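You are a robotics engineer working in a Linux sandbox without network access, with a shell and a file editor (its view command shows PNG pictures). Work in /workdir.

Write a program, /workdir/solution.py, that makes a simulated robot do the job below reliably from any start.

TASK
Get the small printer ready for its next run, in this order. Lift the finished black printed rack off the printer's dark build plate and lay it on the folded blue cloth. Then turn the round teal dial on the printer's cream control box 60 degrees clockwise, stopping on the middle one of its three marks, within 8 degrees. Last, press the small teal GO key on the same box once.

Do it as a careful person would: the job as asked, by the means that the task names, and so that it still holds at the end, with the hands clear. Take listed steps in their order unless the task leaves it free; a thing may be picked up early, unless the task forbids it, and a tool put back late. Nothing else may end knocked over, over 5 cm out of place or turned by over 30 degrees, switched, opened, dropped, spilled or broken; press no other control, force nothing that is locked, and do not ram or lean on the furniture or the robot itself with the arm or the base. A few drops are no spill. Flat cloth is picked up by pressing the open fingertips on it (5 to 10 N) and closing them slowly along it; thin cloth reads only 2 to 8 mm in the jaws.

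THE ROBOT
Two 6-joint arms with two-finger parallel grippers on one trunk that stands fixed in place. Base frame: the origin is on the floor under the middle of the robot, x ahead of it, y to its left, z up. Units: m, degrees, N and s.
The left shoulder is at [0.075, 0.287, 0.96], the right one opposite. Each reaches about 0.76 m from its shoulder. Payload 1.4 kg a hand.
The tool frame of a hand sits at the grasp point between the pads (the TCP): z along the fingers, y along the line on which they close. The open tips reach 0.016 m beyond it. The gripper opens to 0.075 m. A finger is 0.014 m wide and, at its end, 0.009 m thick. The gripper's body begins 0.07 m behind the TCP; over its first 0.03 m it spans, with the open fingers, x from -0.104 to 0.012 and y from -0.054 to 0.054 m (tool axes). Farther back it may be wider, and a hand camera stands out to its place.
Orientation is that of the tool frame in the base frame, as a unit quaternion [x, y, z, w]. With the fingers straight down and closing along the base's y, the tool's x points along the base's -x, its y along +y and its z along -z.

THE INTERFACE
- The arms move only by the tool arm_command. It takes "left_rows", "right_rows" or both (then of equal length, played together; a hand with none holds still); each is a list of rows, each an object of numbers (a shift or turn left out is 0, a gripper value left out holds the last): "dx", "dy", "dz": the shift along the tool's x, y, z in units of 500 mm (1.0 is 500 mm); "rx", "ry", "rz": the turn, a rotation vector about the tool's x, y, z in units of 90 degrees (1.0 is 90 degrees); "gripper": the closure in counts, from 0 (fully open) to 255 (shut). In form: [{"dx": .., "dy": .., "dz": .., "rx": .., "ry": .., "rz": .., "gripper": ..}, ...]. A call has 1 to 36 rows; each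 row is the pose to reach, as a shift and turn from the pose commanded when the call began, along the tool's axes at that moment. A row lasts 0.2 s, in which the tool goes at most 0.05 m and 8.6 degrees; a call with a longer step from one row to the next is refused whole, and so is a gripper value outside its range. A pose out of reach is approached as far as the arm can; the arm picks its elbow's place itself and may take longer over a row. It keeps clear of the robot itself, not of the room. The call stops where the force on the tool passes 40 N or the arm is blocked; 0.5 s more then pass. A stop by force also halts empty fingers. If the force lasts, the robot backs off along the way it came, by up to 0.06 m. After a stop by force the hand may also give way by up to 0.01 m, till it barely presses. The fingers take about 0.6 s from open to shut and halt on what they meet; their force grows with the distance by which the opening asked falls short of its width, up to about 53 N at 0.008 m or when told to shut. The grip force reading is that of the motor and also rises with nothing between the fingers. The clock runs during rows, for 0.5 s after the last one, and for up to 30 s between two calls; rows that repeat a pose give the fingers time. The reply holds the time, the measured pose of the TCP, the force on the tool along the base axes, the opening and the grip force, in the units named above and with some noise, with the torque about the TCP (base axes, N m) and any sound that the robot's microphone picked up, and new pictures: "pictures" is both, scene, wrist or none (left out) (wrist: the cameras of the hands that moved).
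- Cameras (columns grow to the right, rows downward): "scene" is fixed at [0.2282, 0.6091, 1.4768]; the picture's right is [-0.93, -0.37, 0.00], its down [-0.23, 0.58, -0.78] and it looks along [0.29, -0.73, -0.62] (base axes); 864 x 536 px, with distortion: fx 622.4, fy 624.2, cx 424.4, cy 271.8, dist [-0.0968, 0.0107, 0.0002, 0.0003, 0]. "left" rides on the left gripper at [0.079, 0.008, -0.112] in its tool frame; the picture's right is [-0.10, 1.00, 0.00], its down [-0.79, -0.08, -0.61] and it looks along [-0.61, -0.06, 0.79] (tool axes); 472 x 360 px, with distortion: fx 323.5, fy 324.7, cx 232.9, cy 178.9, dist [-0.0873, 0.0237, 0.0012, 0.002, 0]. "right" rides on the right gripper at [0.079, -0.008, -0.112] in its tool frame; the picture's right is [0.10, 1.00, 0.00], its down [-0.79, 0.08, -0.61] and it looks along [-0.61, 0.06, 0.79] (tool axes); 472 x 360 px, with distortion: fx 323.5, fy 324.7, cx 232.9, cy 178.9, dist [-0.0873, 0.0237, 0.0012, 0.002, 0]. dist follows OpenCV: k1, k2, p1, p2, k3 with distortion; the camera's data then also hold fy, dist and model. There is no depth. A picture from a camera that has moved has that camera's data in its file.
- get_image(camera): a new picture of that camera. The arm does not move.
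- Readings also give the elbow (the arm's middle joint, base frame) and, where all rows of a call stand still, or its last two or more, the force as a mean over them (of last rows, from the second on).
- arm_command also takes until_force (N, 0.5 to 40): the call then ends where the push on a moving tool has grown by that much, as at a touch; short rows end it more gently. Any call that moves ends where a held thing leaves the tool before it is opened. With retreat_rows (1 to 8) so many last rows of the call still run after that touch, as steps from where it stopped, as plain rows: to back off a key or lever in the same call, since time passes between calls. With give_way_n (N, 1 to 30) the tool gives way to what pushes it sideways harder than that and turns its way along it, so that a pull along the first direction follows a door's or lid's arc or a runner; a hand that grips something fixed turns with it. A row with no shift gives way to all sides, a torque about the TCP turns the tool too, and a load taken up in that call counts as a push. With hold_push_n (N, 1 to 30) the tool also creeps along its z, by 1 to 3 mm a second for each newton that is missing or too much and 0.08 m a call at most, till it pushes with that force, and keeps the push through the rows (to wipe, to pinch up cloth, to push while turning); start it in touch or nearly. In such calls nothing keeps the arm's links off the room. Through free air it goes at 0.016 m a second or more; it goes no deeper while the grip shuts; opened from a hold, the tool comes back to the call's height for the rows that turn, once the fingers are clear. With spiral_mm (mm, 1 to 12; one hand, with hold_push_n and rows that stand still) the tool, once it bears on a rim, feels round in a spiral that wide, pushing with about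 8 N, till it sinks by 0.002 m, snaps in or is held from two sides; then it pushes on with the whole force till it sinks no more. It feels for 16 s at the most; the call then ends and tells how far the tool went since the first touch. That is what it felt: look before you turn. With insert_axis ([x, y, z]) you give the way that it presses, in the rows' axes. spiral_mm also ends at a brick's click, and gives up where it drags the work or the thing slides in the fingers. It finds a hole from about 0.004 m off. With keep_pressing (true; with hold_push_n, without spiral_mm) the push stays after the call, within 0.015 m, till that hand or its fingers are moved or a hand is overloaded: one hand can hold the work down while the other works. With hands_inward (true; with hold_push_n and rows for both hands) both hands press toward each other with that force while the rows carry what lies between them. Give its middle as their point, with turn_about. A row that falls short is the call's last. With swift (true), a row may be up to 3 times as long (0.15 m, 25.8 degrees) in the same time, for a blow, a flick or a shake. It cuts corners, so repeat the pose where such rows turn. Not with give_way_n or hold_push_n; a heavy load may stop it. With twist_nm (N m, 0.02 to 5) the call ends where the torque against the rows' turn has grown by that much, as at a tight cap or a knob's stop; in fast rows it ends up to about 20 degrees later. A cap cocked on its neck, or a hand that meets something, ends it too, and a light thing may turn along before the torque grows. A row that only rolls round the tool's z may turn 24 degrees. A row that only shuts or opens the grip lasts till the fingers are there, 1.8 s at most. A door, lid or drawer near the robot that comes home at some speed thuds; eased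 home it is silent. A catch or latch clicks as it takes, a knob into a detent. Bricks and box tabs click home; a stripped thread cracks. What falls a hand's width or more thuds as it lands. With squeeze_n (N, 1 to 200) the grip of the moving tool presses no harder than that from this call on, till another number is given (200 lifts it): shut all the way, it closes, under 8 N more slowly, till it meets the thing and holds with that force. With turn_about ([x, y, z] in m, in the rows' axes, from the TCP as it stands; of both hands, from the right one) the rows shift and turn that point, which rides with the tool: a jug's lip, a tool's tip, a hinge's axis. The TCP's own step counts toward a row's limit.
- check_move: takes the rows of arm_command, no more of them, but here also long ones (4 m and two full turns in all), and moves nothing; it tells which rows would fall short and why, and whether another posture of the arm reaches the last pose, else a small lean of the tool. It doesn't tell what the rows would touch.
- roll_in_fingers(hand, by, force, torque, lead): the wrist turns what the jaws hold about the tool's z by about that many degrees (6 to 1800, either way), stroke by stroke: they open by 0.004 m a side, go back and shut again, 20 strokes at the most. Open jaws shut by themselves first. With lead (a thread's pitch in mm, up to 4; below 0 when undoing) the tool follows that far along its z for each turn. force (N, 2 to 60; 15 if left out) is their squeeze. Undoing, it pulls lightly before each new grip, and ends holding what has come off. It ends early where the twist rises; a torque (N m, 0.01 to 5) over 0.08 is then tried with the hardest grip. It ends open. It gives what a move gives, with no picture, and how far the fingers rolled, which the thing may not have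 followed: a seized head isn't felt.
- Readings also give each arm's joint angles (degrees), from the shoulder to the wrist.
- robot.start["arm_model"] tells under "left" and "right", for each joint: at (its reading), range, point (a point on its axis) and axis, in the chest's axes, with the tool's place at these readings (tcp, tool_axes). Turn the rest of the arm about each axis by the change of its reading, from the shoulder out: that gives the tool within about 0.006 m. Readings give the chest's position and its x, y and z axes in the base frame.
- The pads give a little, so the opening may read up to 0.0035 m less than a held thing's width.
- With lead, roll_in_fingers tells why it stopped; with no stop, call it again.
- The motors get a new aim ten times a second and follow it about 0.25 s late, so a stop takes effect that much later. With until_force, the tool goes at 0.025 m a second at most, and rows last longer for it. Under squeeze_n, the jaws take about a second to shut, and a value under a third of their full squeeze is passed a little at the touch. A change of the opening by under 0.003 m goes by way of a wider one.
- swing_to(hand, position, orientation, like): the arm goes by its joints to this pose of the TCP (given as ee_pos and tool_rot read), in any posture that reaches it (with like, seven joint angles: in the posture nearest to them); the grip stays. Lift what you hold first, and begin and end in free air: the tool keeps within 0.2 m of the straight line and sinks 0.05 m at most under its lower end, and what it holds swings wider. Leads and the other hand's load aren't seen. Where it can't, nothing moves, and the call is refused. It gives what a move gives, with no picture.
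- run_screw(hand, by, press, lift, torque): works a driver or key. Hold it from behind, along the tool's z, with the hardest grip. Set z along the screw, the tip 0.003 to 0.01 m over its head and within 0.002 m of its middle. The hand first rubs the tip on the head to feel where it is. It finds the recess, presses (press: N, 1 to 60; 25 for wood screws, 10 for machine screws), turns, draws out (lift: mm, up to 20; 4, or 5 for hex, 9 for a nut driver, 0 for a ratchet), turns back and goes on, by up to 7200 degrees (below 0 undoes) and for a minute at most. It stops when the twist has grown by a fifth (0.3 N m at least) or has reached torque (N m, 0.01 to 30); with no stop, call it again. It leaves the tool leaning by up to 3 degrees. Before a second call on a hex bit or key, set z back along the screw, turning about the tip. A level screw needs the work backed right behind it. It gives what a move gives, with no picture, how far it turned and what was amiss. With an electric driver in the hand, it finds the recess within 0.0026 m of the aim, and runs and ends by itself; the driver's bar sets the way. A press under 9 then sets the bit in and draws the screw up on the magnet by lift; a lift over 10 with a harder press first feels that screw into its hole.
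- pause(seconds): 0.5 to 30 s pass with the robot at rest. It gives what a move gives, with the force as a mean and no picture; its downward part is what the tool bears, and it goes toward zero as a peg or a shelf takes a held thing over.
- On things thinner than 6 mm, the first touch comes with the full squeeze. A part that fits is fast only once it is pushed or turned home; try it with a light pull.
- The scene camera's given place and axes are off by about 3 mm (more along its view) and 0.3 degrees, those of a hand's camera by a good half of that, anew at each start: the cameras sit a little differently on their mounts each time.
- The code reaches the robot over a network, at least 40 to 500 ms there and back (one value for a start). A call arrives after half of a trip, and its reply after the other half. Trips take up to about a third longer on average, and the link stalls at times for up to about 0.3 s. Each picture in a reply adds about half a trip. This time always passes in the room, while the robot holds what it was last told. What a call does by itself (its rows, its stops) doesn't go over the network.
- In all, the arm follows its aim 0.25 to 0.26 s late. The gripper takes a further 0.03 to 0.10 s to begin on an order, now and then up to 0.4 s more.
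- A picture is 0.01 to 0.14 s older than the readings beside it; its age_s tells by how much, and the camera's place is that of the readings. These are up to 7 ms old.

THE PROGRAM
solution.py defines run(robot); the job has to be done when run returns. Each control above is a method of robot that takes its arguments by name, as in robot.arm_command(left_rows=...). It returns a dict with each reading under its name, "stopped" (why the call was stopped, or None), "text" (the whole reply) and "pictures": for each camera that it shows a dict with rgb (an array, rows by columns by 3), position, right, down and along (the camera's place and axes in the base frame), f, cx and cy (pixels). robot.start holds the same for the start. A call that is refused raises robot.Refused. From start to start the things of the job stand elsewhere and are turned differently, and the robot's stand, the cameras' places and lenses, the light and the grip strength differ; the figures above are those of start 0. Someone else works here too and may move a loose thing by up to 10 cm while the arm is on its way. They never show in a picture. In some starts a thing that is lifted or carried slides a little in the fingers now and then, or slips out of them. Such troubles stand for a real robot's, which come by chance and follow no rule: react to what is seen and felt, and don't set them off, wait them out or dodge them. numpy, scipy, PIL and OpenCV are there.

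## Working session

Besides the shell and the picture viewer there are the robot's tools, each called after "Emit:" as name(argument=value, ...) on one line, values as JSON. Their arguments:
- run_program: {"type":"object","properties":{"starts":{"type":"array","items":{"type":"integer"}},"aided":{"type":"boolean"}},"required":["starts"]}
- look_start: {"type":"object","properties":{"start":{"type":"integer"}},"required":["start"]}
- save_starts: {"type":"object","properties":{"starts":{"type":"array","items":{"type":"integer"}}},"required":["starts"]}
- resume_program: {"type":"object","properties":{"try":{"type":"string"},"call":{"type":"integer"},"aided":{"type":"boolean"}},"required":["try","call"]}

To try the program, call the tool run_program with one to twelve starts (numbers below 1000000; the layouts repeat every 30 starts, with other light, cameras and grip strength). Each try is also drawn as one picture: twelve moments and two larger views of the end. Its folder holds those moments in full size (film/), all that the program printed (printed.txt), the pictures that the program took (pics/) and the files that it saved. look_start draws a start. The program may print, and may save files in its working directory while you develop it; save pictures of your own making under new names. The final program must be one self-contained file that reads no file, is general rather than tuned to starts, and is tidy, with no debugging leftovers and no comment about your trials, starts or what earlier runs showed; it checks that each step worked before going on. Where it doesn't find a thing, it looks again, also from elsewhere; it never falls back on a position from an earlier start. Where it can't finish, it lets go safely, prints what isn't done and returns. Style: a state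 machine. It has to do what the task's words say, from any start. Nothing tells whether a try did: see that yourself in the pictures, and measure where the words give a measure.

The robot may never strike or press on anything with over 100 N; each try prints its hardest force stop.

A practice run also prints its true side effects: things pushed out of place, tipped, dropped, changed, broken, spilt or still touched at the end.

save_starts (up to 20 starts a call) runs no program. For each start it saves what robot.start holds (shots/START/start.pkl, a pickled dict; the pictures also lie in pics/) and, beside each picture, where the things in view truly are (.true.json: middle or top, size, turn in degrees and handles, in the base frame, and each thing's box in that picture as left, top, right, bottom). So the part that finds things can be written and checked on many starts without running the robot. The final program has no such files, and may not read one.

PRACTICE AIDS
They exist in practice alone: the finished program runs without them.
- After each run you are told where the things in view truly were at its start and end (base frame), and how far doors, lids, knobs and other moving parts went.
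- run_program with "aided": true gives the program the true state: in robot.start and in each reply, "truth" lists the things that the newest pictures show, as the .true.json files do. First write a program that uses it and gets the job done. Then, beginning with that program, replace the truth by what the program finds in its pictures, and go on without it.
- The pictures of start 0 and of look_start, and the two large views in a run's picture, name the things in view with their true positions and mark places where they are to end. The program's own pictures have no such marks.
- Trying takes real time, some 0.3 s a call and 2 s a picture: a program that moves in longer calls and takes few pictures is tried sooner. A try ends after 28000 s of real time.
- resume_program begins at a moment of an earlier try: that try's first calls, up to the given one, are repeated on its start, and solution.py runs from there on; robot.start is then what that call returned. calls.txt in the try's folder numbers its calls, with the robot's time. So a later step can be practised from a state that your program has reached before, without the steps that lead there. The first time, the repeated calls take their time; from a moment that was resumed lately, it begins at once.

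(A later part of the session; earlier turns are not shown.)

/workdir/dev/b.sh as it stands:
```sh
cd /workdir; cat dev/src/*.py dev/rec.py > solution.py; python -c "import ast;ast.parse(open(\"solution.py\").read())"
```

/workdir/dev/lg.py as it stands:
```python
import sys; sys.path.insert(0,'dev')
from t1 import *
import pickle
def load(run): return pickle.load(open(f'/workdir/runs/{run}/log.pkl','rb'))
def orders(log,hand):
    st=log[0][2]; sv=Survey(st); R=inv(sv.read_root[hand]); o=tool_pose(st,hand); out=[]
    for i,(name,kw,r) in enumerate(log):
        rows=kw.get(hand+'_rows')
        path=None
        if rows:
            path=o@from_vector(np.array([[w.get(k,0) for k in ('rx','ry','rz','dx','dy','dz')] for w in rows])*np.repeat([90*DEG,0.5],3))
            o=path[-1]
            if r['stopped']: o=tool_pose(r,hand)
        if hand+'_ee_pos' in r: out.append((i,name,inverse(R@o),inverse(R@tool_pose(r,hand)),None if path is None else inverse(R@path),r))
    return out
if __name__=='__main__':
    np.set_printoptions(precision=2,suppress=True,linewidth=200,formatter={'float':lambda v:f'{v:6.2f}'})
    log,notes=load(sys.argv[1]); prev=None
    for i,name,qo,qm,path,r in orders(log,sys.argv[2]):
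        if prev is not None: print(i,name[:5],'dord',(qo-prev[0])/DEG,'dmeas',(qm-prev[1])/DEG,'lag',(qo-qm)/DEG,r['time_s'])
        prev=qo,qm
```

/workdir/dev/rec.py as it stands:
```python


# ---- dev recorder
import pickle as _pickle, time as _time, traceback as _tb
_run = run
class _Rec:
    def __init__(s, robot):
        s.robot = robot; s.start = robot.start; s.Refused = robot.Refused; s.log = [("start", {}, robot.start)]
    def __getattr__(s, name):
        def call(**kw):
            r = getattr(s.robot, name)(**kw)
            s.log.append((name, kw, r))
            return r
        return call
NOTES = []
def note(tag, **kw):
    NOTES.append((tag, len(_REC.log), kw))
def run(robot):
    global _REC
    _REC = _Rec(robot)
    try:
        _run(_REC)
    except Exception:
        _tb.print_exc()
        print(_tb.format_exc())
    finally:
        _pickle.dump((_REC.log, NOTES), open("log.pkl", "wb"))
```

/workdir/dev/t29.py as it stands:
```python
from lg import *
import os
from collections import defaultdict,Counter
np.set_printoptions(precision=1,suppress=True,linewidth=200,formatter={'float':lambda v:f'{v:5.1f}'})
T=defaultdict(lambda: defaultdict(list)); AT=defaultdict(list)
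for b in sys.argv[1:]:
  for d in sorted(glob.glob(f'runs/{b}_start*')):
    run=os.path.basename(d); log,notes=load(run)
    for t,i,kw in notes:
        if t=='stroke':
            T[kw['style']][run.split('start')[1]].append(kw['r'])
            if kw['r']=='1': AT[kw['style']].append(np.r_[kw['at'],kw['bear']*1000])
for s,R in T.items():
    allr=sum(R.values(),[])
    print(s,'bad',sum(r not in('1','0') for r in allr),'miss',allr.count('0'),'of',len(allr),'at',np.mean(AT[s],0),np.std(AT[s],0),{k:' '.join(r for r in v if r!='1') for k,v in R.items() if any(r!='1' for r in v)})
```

Emit:
run_program(starts=[494,109,11,118,144,1295,75,97], aided=true)

```text
start 494: the program ran to its end; ended at 1260 s after 833 calls; force stops 0; side effects: none; picture: runs/057_start494/film.png
truly, at the start (base frame, m): printed tool rack middle [0.755, -0.063, 0.86], turned 45.0 degrees; folded cleaning cloth middle [0.393, 0.194, 0.77], turned 10.0 degrees; small printer dial middle [0.57, 0.017, 0.803], turned to 0.0 degrees (shut 0.0, open 120.0); go key middle [0.597, -0.023, 0.794], slid to -0.0 (shut 0.0, open 0.002); usb stick middle [0.403, 0.424, 0.764], turned -25.0 degrees
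truly, at the end (base frame, m): printed tool rack middle [0.755, -0.063, 0.86], turned 45.0 degrees; folded cleaning cloth middle [0.393, 0.194, 0.77], turned 10.0 degrees; small printer dial middle [0.57, 0.017, 0.803], turned to 60.0 degrees (shut 0.0, open 120.0); go key middle [0.597, -0.023, 0.794], slid to -0.0 (shut 0.0, open 0.002); small printer type key middle [0.62, -0.004, 0.805], slid to -0.0 (shut 0.0, open 0.002); small printer bed middle [0.787, -0.071, 0.837], slid to 0.0 (shut 0.0, open 0.17); slate build plate middle [0.791, -0.073, 0.849], turned -45.0 degrees; small printer power switch middle [0.735, 0.187, 0.85], turned to 12.0 degrees (shut -12.0, open 12.0); small printer head middle [0.788, 0.073, 0.984], slid to 0.0 (shut -0.015, open 0.21); small printer beam middle [0.832, 0.057, 0.986], slid to 0.0 (shut -0.08, open 0.08); printed enclosure middle [0.385, 0.555, 0.771], turned -45.0 degrees; usb stick middle [0.403, 0.424, 0.764], turned -25.0 degrees; brass nozzle middle [0.454, 0.475, 0.769], turned -45.0 degrees; small printer feed tube middle [0.691, 0.157, 1.117]; nozzle dish middle [0.463, 0.484, 0.767], turned 45.0 degrees; brass nozzle middle [0.471, 0.492, 0.769], turned -45.0 degrees
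truly, parts that move: small printer dial turns from 0 (shut) to 120 (open) degrees: 0 at the start, 0 to 60.1 on the way, 60 at the end; go key slides from 0 (shut) to 2 (open) mm: -0 at the start, -0 to 2 on the way, -0 at the end; dryer lid turns from 0 (shut) to 95 (open) degrees: -0 at the start, -0 to -0 on the way, -0 at the end; small printer spool turntable turns from 0 (shut) to 360 (open) degrees: -0 at the start, -0 to -0 on the way, -0 at the end; small printer type key slides from 0 (shut) to 2 (open) mm: -0 at the start, -0 to -0 on the way, -0 at the end; small printer head slides from -15 (shut) to 210 (open) mm: 0 at the start, 0 to 0 on the way, 0 at the end; small printer power switch turns from -12 (shut) to 12 (open) degrees: 12 at the start, 12 to 12 on the way, 12 at the end; small printer bed slides from 0 (shut) to 170 (open) mm: 0 at the start, 0 to 0 on the way, 0 at the end

start 109: the program ran to its end; ended at 1252 s after 827 calls; force stops 0; side effects: none; picture: runs/057_start109/film.png
truly, at the start (base frame, m): printed tool rack middle [0.573, -0.253, 0.86], turned 174.0 degrees; folded cleaning cloth middle [0.493, 0.288, 0.77], turned 125.0 degrees; small printer dial middle [0.515, 0.059, 0.803], turned to 0.0 degrees (shut 0.0, open 120.0); go key middle [0.506, 0.011, 0.794], slid to -0.0 (shut 0.0, open 0.002); small printer type key middle [0.536, 0.009, 0.805], slid to -0.0 (shut 0.0, open 0.002); small printer feed tube middle [0.7, 0.073, 1.117]; large printer cord middle [0.59, -0.389, 0.717]
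truly, at the end (base frame, m): printed tool rack middle [0.573, -0.253, 0.86], turned 174.0 degrees; folded cleaning cloth middle [0.493, 0.288, 0.77], turned 125.0 degrees; small printer dial middle [0.515, 0.059, 0.803], turned to 59.9 degrees (shut 0.0, open 120.0); go key middle [0.506, 0.011, 0.794], slid to -0.0 (shut 0.0, open 0.002); small printer type key middle [0.536, 0.009, 0.805], slid to -0.0 (shut 0.0, open 0.002); small printer bed middle [0.607, -0.157, 0.837], slid to 0.0 (shut 0.0, open 0.17); slate build plate middle [0.608, -0.161, 0.849], turned -90.0 degrees; small printer head middle [0.708, -0.056, 0.984], slid to 0.0 (shut -0.015, open 0.21); small printer power switch middle [0.752, 0.062, 0.85], turned to 12.0 degrees (shut -12.0, open 12.0); small printer beam middle [0.728, -0.098, 0.986], slid to 0.0 (shut -0.08, open 0.08); small printer feed tube middle [0.7, 0.073, 1.117]; crimson pla spool middle [0.785, 0.3, 0.81], turned -70.0 degrees; small printer head cable middle [0.739, 0.004, 1.186]; large printer cord middle [0.59, -0.389, 0.717]
truly, parts that move: small printer dial turns from 0 (shut) to 120 (open) degrees: 0 at the start, 0 to 59.9 on the way, 59.9 at the end; go key slides from 0 (shut) to 2 (open) mm: -0 at the start, -0 to 2 on the way, -0 at the end; small printer type key slides from 0 (shut) to 2 (open) mm: -0 at the start, -0 to -0 on the way, -0 at the end; small printer bed slides from 0 (shut) to 170 (open) mm: 0 at the start, 0 to 0 on the way, 0 at the end; small printer head slides from -15 (shut) to 210 (open) mm: 0 at the start, 0 to 0 on the way, 0 at the end; small printer power switch turns from -12 (shut) to 12 (open) degrees: 12 at the start, 12 to 12 on the way, 12 at the end; small printer beam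 slides from -80 (shut) to 80 (open) mm: 0 at the start, 0 to 0 on the way, 0 at the end; small printer spool turntable turns from 0 (shut) to 360 (open) degrees: -0 at the start, -0 to -0 on the way, -0 at the end

start 11: the program ran to its end; ended at 1273 s after 842 calls; force stops 0; side effects: none; picture: runs/057_start11/film.png
truly, at the start (base frame, m): printed tool rack middle [0.719, -0.028, 0.86], turned 45.0 degrees; folded cleaning cloth middle [0.393, 0.221, 0.77], turned -43.0 degrees; small printer dial middle [0.535, 0.053, 0.803], turned to 0.0 degrees (shut 0.0, open 120.0); go key middle [0.562, 0.012, 0.794], slid to -0.0 (shut 0.0, open 0.002); small printer type key middle [0.585, 0.032, 0.805], slid to -0.0 (shut 0.0, open 0.002); small printer feed tube middle [0.655, 0.193, 1.117]
truly, at the end (base frame, m): printed tool rack middle [0.719, -0.028, 0.86], turned 45.0 degrees; folded cleaning cloth middle [0.393, 0.221, 0.77], turned -43.0 degrees; small printer dial middle [0.535, 0.053, 0.803], turned to 59.6 degrees (shut 0.0, open 120.0); go key middle [0.562, 0.012, 0.794], slid to -0.0 (shut 0.0, open 0.002); small printer type key middle [0.585, 0.032, 0.805], slid to -0.0 (shut 0.0, open 0.002); small printer bed middle [0.752, -0.035, 0.837], slid to 0.0 (shut 0.0, open 0.17); slate build plate middle [0.756, -0.037, 0.849], turned -45.0 degrees; small printer head middle [0.752, 0.108, 0.984], slid to 0.0 (shut -0.015, open 0.21); small printer beam middle [0.797, 0.092, 0.986], slid to 0.0 (shut -0.08, open 0.08); small printer feed tube middle [0.655, 0.193, 1.117]; crimson pla spool middle [0.555, 0.414, 0.81], turned -25.0 degrees; small printer head cable middle [0.732, 0.172, 1.186]; large printer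 cord middle [0.904, -0.211, 0.717]
truly, parts that move: small printer dial turns from 0 (shut) to 120 (open) degrees: 0 at the start, 0 to 59.6 on the way, 59.6 at the end; go key slides from 0 (shut) to 2 (open) mm: -0 at the start, -0 to 2 on the way, -0 at the end; small printer type key slides from 0 (shut) to 2 (open) mm: -0 at the start, -0 to -0 on the way, -0 at the end; bench scale tare button slides from 0 (shut) to 2 (open) mm: -0 at the start, -0 to -0 on the way, -0 at the end; dryer lid turns from 0 (shut) to 95 (open) degrees: -0 at the start, -0 to -0 on the way, -0 at the end; small printer bed slides from 0 (shut) to 170 (open) mm: 0 at the start, 0 to 0 on the way, 0 at the end; small printer head slides from -15 (shut) to 210 (open) mm: 0 at the start, 0 to 0 on the way, 0 at the end; small printer beam slides from -80 (shut) to 80 (open) mm: 0 at the start, 0 to 0 on the way, 0 at the end

start 118: the program ran to its end; ended at 1286 s after 814 calls; force stops 0; side effects: none; picture: runs/057_start118/film.png
truly, at the start (base frame, m): printed tool rack middle [0.675, -0.196, 0.86], turned 4.0 degrees; folded cleaning cloth middle [0.552, 0.284, 0.77], turned -110.0 degrees; small printer dial middle [0.565, 0.109, 0.803], turned to 0.0 degrees (shut 0.0, open 120.0); go key middle [0.556, 0.061, 0.794], slid to -0.0 (shut 0.0, open 0.002); large printer cord middle [0.64, -0.339, 0.717]; slate build plate middle [0.658, -0.111, 0.849], turned -90.0 degrees; small printer bed middle [0.657, -0.106, 0.837], slid to 0.0 (shut 0.0, open 0.17); small printer type key middle [0.586, 0.059, 0.805], slid to -0.0 (shut 0.0, open 0.002); large printer type key middle [0.703, -0.556, 0.813], slid to -0.0 (shut 0.0, open 0.002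); home key middle [0.721, -0.556, 0.822], slid to -0.0 (shut 0.0, open 0.002); large printer power switch middle [0.75, -0.523, 0.801], turned to -12.0 degrees (shut -12.0, open 12.0)
truly, at the end (base frame, m): printed tool rack middle [0.675, -0.196, 0.86], turned 4.0 degrees; folded cleaning cloth middle [0.552, 0.284, 0.77], turned -110.0 degrees; small printer dial middle [0.565, 0.109, 0.803], turned to 60.6 degrees (shut 0.0, open 120.0); go key middle [0.556, 0.061, 0.794], slid to -0.0 (shut 0.0, open 0.002); small printer type key middle [0.586, 0.059, 0.805], slid to -0.0 (shut 0.0, open 0.002); small printer bed middle [0.657, -0.106, 0.837], slid to 0.0 (shut 0.0, open 0.17); slate build plate middle [0.658, -0.111, 0.849], turned -90.0 degrees; small printer head middle [0.758, -0.006, 0.984], slid to 0.0 (shut -0.015, open 0.21); small printer power switch middle [0.802, 0.113, 0.85], turned to 12.0 degrees (shut -12.0, open 12.0); small printer beam middle [0.778, -0.048, 0.986], slid to 0.0 (shut -0.08, open 0.08); small printer feed tube middle [0.75, 0.123, 1.117]; curved print scrap middle [0.898, -0.024, 0.762], turned -90.0 degrees; crimson pla spool middle [0.835, 0.35, 0.81], turned -70.0 degrees; small printer head cable middle [0.789, 0.054, 1.186]; large printer cord middle [0.64, -0.339, 0.717]
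truly, parts that move: small printer dial turns from 0 (shut) to 120 (open) degrees: 0 at the start, 0 to 60.6 on the way, 60.6 at the end; go key slides from 0 (shut) to 2 (open) mm: -0 at the start, -0 to 2 on the way, -0 at the end; small printer bed slides from 0 (shut) to 170 (open) mm: 0 at the start, 0 to 0 on the way, 0 at the end; small printer type key slides from 0 (shut) to 2 (open) mm: -0 at the start, -0 to -0 on the way, -0 at the end; large printer type key slides from 0 (shut) to 2 (open) mm: -0 at the start, -0 to -0 on the way, -0 at the end; home key slides from 0 (shut) to 2 (open) mm: -0 at the start, -0 to -0 on the way, -0 at the end; large printer power switch turns from -12 (shut) to 12 (open) degrees: -12 at the start, -12 to -12 on the way, -12 at the end; small printer head slides from -15 (shut) to 210 (open) mm: 0 at the start, 0 to 0 on the way, 0 at the end

start 144: the program ran to its end; ended at 1485 s after 829 calls; force stops 0; side effects: none; picture: runs/057_start144/film.png
truly, at the start (base frame, m): printed tool rack middle [0.719, -0.028, 0.86], turned 45.0 degrees; folded cleaning cloth middle [0.31, 0.284, 0.77], turned 19.0 degrees; small printer dial middle [0.535, 0.053, 0.803], turned to 0.0 degrees (shut 0.0, open 120.0); go key middle [0.562, 0.012, 0.794], slid to -0.0 (shut 0.0, open 0.002); small printer type key middle [0.585, 0.032, 0.805], slid to -0.0 (shut 0.0, open 0.002); small printer feed tube middle [0.655, 0.193, 1.117]
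truly, at the end (base frame, m): printed tool rack middle [0.719, -0.028, 0.86], turned 45.0 degrees; folded cleaning cloth middle [0.31, 0.284, 0.77], turned 19.0 degrees; small printer dial middle [0.535, 0.053, 0.803], turned to 58.6 degrees (shut 0.0, open 120.0); go key middle [0.562, 0.012, 0.794], slid to -0.0 (shut 0.0, open 0.002); small printer type key middle [0.585, 0.032, 0.805], slid to -0.0 (shut 0.0, open 0.002); small printer bed middle [0.752, -0.035, 0.837], slid to 0.0 (shut 0.0, open 0.17); slate build plate middle [0.756, -0.037, 0.849], turned -45.0 degrees; small printer power switch middle [0.7, 0.222, 0.85], turned to 12.0 degrees (shut -12.0, open 12.0); small printer head middle [0.752, 0.108, 0.984], slid to 0.0 (shut -0.015, open 0.21); small printer beam middle [0.797, 0.092, 0.986], slid to 0.0 (shut -0.08, open 0.08); small printer feed tube middle [0.655, 0.193, 1.117]; curved print scrap middle [0.864, 0.193, 0.762], turned -45.0 degrees; crimson pla spool middle [0.555, 0.414, 0.81], turned -25.0 degrees; small printer head cable middle [0.732, 0.172, 1.186]; large printer cord middle [0.904, -0.211, 0.717]
truly, parts that move: small printer dial turns from 0 (shut) to 120 (open) degrees: 0 at the start, 0 to 58.6 on the way, 58.6 at the end; go key slides from 0 (shut) to 2 (open) mm: -0 at the start, -0 to 2 on the way, -0 at the end; small printer type key slides from 0 (shut) to 2 (open) mm: -0 at the start, -0 to -0 on the way, -0 at the end; dryer dial turns from 0 (shut) to 120 (open) degrees: 0 at the start, 0 to 0 on the way, 0 at the end; dryer start key slides from 0 (shut) to 2 (open) mm: -0 at the start, -0 to -0 on the way, -0 at the end; small printer power switch turns from -12 (shut) to 12 (open) degrees: 12 at the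 start, 12 to 12 on the way, 12 at the end; small printer head slides from -15 (shut) to 210 (open) mm: 0 at the start, 0 to 0 on the way, 0 at the end; small printer bed slides from 0 (shut) to 170 (open) mm: 0 at the start, 0 to 0 on the way, 0 at the end

start 1295: the program ran to its end; ended at 1317 s after 756 calls; force stops 0; side effects: none; picture: runs/057_start1295/film.png
truly, at the start (base frame, m): printed tool rack middle [0.71, -0.1, 0.86], turned -38.0 degrees; folded cleaning cloth middle [0.399, 0.171, 0.77], turned -178.0 degrees; small printer dial middle [0.57, 0.017, 0.803], turned to 0.0 degrees (shut 0.0, open 120.0); go key middle [0.597, -0.023, 0.794], slid to -0.0 (shut 0.0, open 0.002); usb stick middle [0.403, 0.424, 0.764], turned -25.0 degrees; small printer feed tube middle [0.691, 0.158, 1.117]; small printer type key middle [0.62, -0.003, 0.805], slid to -0.0 (shut 0.0, open 0.002); crimson pla spool middle [0.59, 0.379, 0.81], turned -25.0 degrees; brass nozzle middle [0.454, 0.475, 0.769], turned -45.0 degrees
truly, at the end (base frame, m): printed tool rack middle [0.71, -0.1, 0.86], turned -38.0 degrees; folded cleaning cloth middle [0.399, 0.171, 0.77], turned -178.0 degrees; small printer dial middle [0.57, 0.017, 0.803], turned to 59.3 degrees (shut 0.0, open 120.0); go key middle [0.597, -0.023, 0.794], slid to -0.0 (shut 0.0, open 0.002); small printer type key middle [0.62, -0.003, 0.805], slid to -0.0 (shut 0.0, open 0.002); small printer bed middle [0.787, -0.07, 0.837], slid to 0.0 (shut 0.0, open 0.17); slate build plate middle [0.791, -0.073, 0.849], turned -45.0 degrees; small printer power switch middle [0.735, 0.187, 0.85], turned to 12.0 degrees (shut -12.0, open 12.0); small printer head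 middle [0.788, 0.073, 0.984], slid to 0.0 (shut -0.015, open 0.21); art brush middle [0.246, 0.571, 0.765], turned -43.0 degrees; marker pen middle [0.251, 0.605, 0.769], turned -48.0 degrees; small printer beam middle [0.832, 0.057, 0.986], slid to 0.0 (shut -0.08, open 0.08); printed enclosure middle [0.385, 0.555, 0.771], turned -45.0 degrees; usb stick middle [0.403, 0.424, 0.764], turned -25.0 degrees; printed plaque middle [0.302, 0.634, 0.767], turned -45.0 degrees; brass nozzle middle [0.454, 0.475, 0.769], turned -45.0 degrees
truly, parts that move: small printer dial turns from 0 (shut) to 120 (open) degrees: 0 at the start, 0 to 59.3 on the way, 59.3 at the end; go key slides from 0 (shut) to 2 (open) mm: -0 at the start, -0 to 2 on the way, -0 at the end; small printer type key slides from 0 (shut) to 2 (open) mm: -0 at the start, -0 to -0 on the way, -0 at the end; dryer lid turns from 0 (shut) to 95 (open) degrees: -0 at the start, -0 to -0 on the way, -0 at the end; small printer power switch turns from -12 (shut) to 12 (open) degrees: 12 at the start, 12 to 12 on the way, 12 at the end; small printer bed slides from 0 (shut) to 170 (open) mm: 0 at the start, 0 to 0 on the way, 0 at the end; small printer head slides from -15 (shut) to 210 (open) mm: 0 at the start, 0 to 0 on the way, 0 at the end; small printer beam slides from -80 (shut) to 80 (open) mm: 0 at the start, 0 to 0 on the way, 0 at the end

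start 75: the program ran to its end; ended at 1118 s after 781 calls; force stops 0; side effects: none; picture: runs/057_start75/film.png
truly, at the start (base frame, m): printed tool rack middle [0.79, -0.098, 0.86], turned 45.0 degrees; folded cleaning cloth middle [0.38, 0.168, 0.77], turned 43.0 degrees; small printer dial middle [0.606, -0.018, 0.803], turned to 0.0 degrees (shut 0.0, open 120.0); go key middle [0.633, -0.058, 0.794], slid to -0.0 (shut 0.0, open 0.002); usb stick middle [0.438, 0.389, 0.764], turned -25.0 degrees; small printer type key middle [0.655, -0.039, 0.805], slid to -0.0 (shut 0.0, open 0.002)
truly, at the end (base frame, m): printed tool rack middle [0.79, -0.098, 0.86], turned 45.0 degrees; folded cleaning cloth middle [0.38, 0.168, 0.77], turned 43.0 degrees; small printer dial middle [0.606, -0.018, 0.803], turned to 59.2 degrees (shut 0.0, open 120.0); go key middle [0.633, -0.058, 0.794], slid to -0.0 (shut 0.0, open 0.002); small printer type key middle [0.655, -0.039, 0.805], slid to -0.0 (shut 0.0, open 0.002); small printer bed middle [0.823, -0.106, 0.837], slid to 0.0 (shut 0.0, open 0.17); slate build plate middle [0.827, -0.108, 0.849], turned -45.0 degrees; small printer power switch middle [0.77, 0.152, 0.85], turned to 12.0 degrees (shut -12.0, open 12.0); small printer head middle [0.823, 0.037, 0.984], slid to 0.0 (shut -0.015, open 0.21); art brush middle [0.281, 0.536, 0.765], turned -43.0 degrees; marker pen middle [0.286, 0.569, 0.769], turned -48.0 degrees; small printer beam middle [0.867, 0.022, 0.986], slid to 0.0 (shut -0.08, open 0.08); printed plaque middle [0.337, 0.599, 0.767], turned -45.0 degrees; filler tin lid middle [0.2, 0.646, 0.762], turned -20.0 degrees; printed enclosure middle [0.421, 0.52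, 0.771], turned -45.0 degrees; filler tin middle [0.268, 0.672, 0.771], turned -45.0 degrees
truly, parts that move: small printer dial turns from 0 (shut) to 120 (open) degrees: 0 at the start, 0 to 59.3 on the way, 59.2 at the end; go key slides from 0 (shut) to 2 (open) mm: -0 at the start, -0 to 2 on the way, -0 at the end; small printer type key slides from 0 (shut) to 2 (open) mm: -0 at the start, -0 to -0 on the way, -0 at the end; bench scale tare button slides from 0 (shut) to 2 (open) mm: -0 at the start, -0 to -0 on the way, -0 at the end; dryer start key slides from 0 (shut) to 2 (open) mm: -0 at the start, -0 to -0 on the way, -0 at the end; dryer dial turns from 0 (shut) to 120 (open) degrees: 0 at the start, 0 to 0 on the way, 0 at the end; dryer lid turns from 0 (shut) to 95 (open) degrees: -0 at the start, -0 to -0 on the way, -0 at the end; small printer bed slides from 0 (shut) to 170 (open) mm: 0 at the start, 0 to 0 on the way, 0 at the end

start 97: the program ran to its end; ended at 1319 s after 805 calls; force stops 0; side effects: none; picture: runs/057_start97/film.png
truly, at the start (base frame, m): printed tool rack middle [0.755, -0.063, 0.86], turned 45.0 degrees; folded cleaning cloth middle [0.442, 0.098, 0.77], turned 132.0 degrees; small printer dial middle [0.57, 0.017, 0.803], turned to 0.0 degrees (shut 0.0, open 120.0); go key middle [0.597, -0.023, 0.794], slid to -0.0 (shut 0.0, open 0.002); small printer type key middle [0.62, -0.003, 0.805], slid to -0.0 (shut 0.0, open 0.002); usb stick middle [0.403, 0.424, 0.764], turned -25.0 degrees
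truly, at the end (base frame, m): printed tool rack middle [0.755, -0.063, 0.86], turned 45.0 degrees; folded cleaning cloth middle [0.442, 0.098, 0.77], turned 132.0 degrees; small printer dial middle [0.57, 0.017, 0.803], turned to 59.0 degrees (shut 0.0, open 120.0); go key middle [0.597, -0.023, 0.794], slid to -0.0 (shut 0.0, open 0.002); small printer type key middle [0.62, -0.003, 0.805], slid to -0.0 (shut 0.0, open 0.002); small printer bed middle [0.787, -0.07, 0.837], slid to 0.0 (shut 0.0, open 0.17); slate build plate middle [0.791, -0.073, 0.849], turned -45.0 degrees; small printer head middle [0.788, 0.073, 0.984], slid to 0.0 (shut -0.015, open 0.21); art brush middle [0.246, 0.571, 0.765], turned -43.0 degrees; marker pen middle [0.251, 0.605, 0.769], turned -48.0 degrees; small printer beam middle [0.832, 0.057, 0.986], slid to 0.0 (shut -0.08, open 0.08); printed enclosure middle [0.385, 0.555, 0.771], turned -45.0 degrees; usb stick middle [0.403, 0.424, 0.764], turned -25.0 degrees; printed plaque middle [0.302, 0.634, 0.767], turned -45.0 degrees; brass nozzle middle [0.454, 0.475, 0.769], turned -45.0 degrees; filler tin lid middle [0.164, 0.681, 0.762], turned -20.0 degrees
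truly, parts that move: small printer dial turns from 0 (shut) to 120 (open) degrees: 0 at the start, 0 to 59.2 on the way, 59 at the end; go key slides from 0 (shut) to 2 (open) mm: -0 at the start, -0 to 2 on the way, -0 at the end; small printer type key slides from 0 (shut) to 2 (open) mm: -0 at the start, -0 to -0 on the way, -0 at the end; dryer dial turns from 0 (shut) to 120 (open) degrees: 0 at the start, 0 to 0 on the way, 0 at the end; dryer start key slides from 0 (shut) to 2 (open) mm: -0 at the start, -0 to -0 on the way, -0 at the end; bench scale tare button slides from 0 (shut) to 2 (open) mm: -0 at the start, -0 to -0 on the way, -0 at the end; small printer bed slides from 0 (shut) to 170 (open) mm: 0 at the start, 0 to 0 on the way, 0 at the end; small printer head slides from -15 (shut) to 210 (open) mm: 0 at the start, 0 to 0 on the way, 0 at the end
```

```bash
cd /workdir; python dev/t29.py 057; cp dev/final_056.py solution.py
```

```text
right bad 0 miss 0 of 360 at [  2.7  -0.2   0.7  14.1] [  1.3   1.1   1.1   2.3] {}
left bad 0 miss 0 of 120 at [  2.9  -2.3   0.8  13.5] [  2.1   1.5   0.8   2.1] {}
```

```bash
cd /workdir; sh dev/b.sh; tail -3 solution.py
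```

```text
        print(_tb.format_exc())
    finally:
        _pickle.dump((_REC.log, NOTES), open("log.pkl", "wb"))
```

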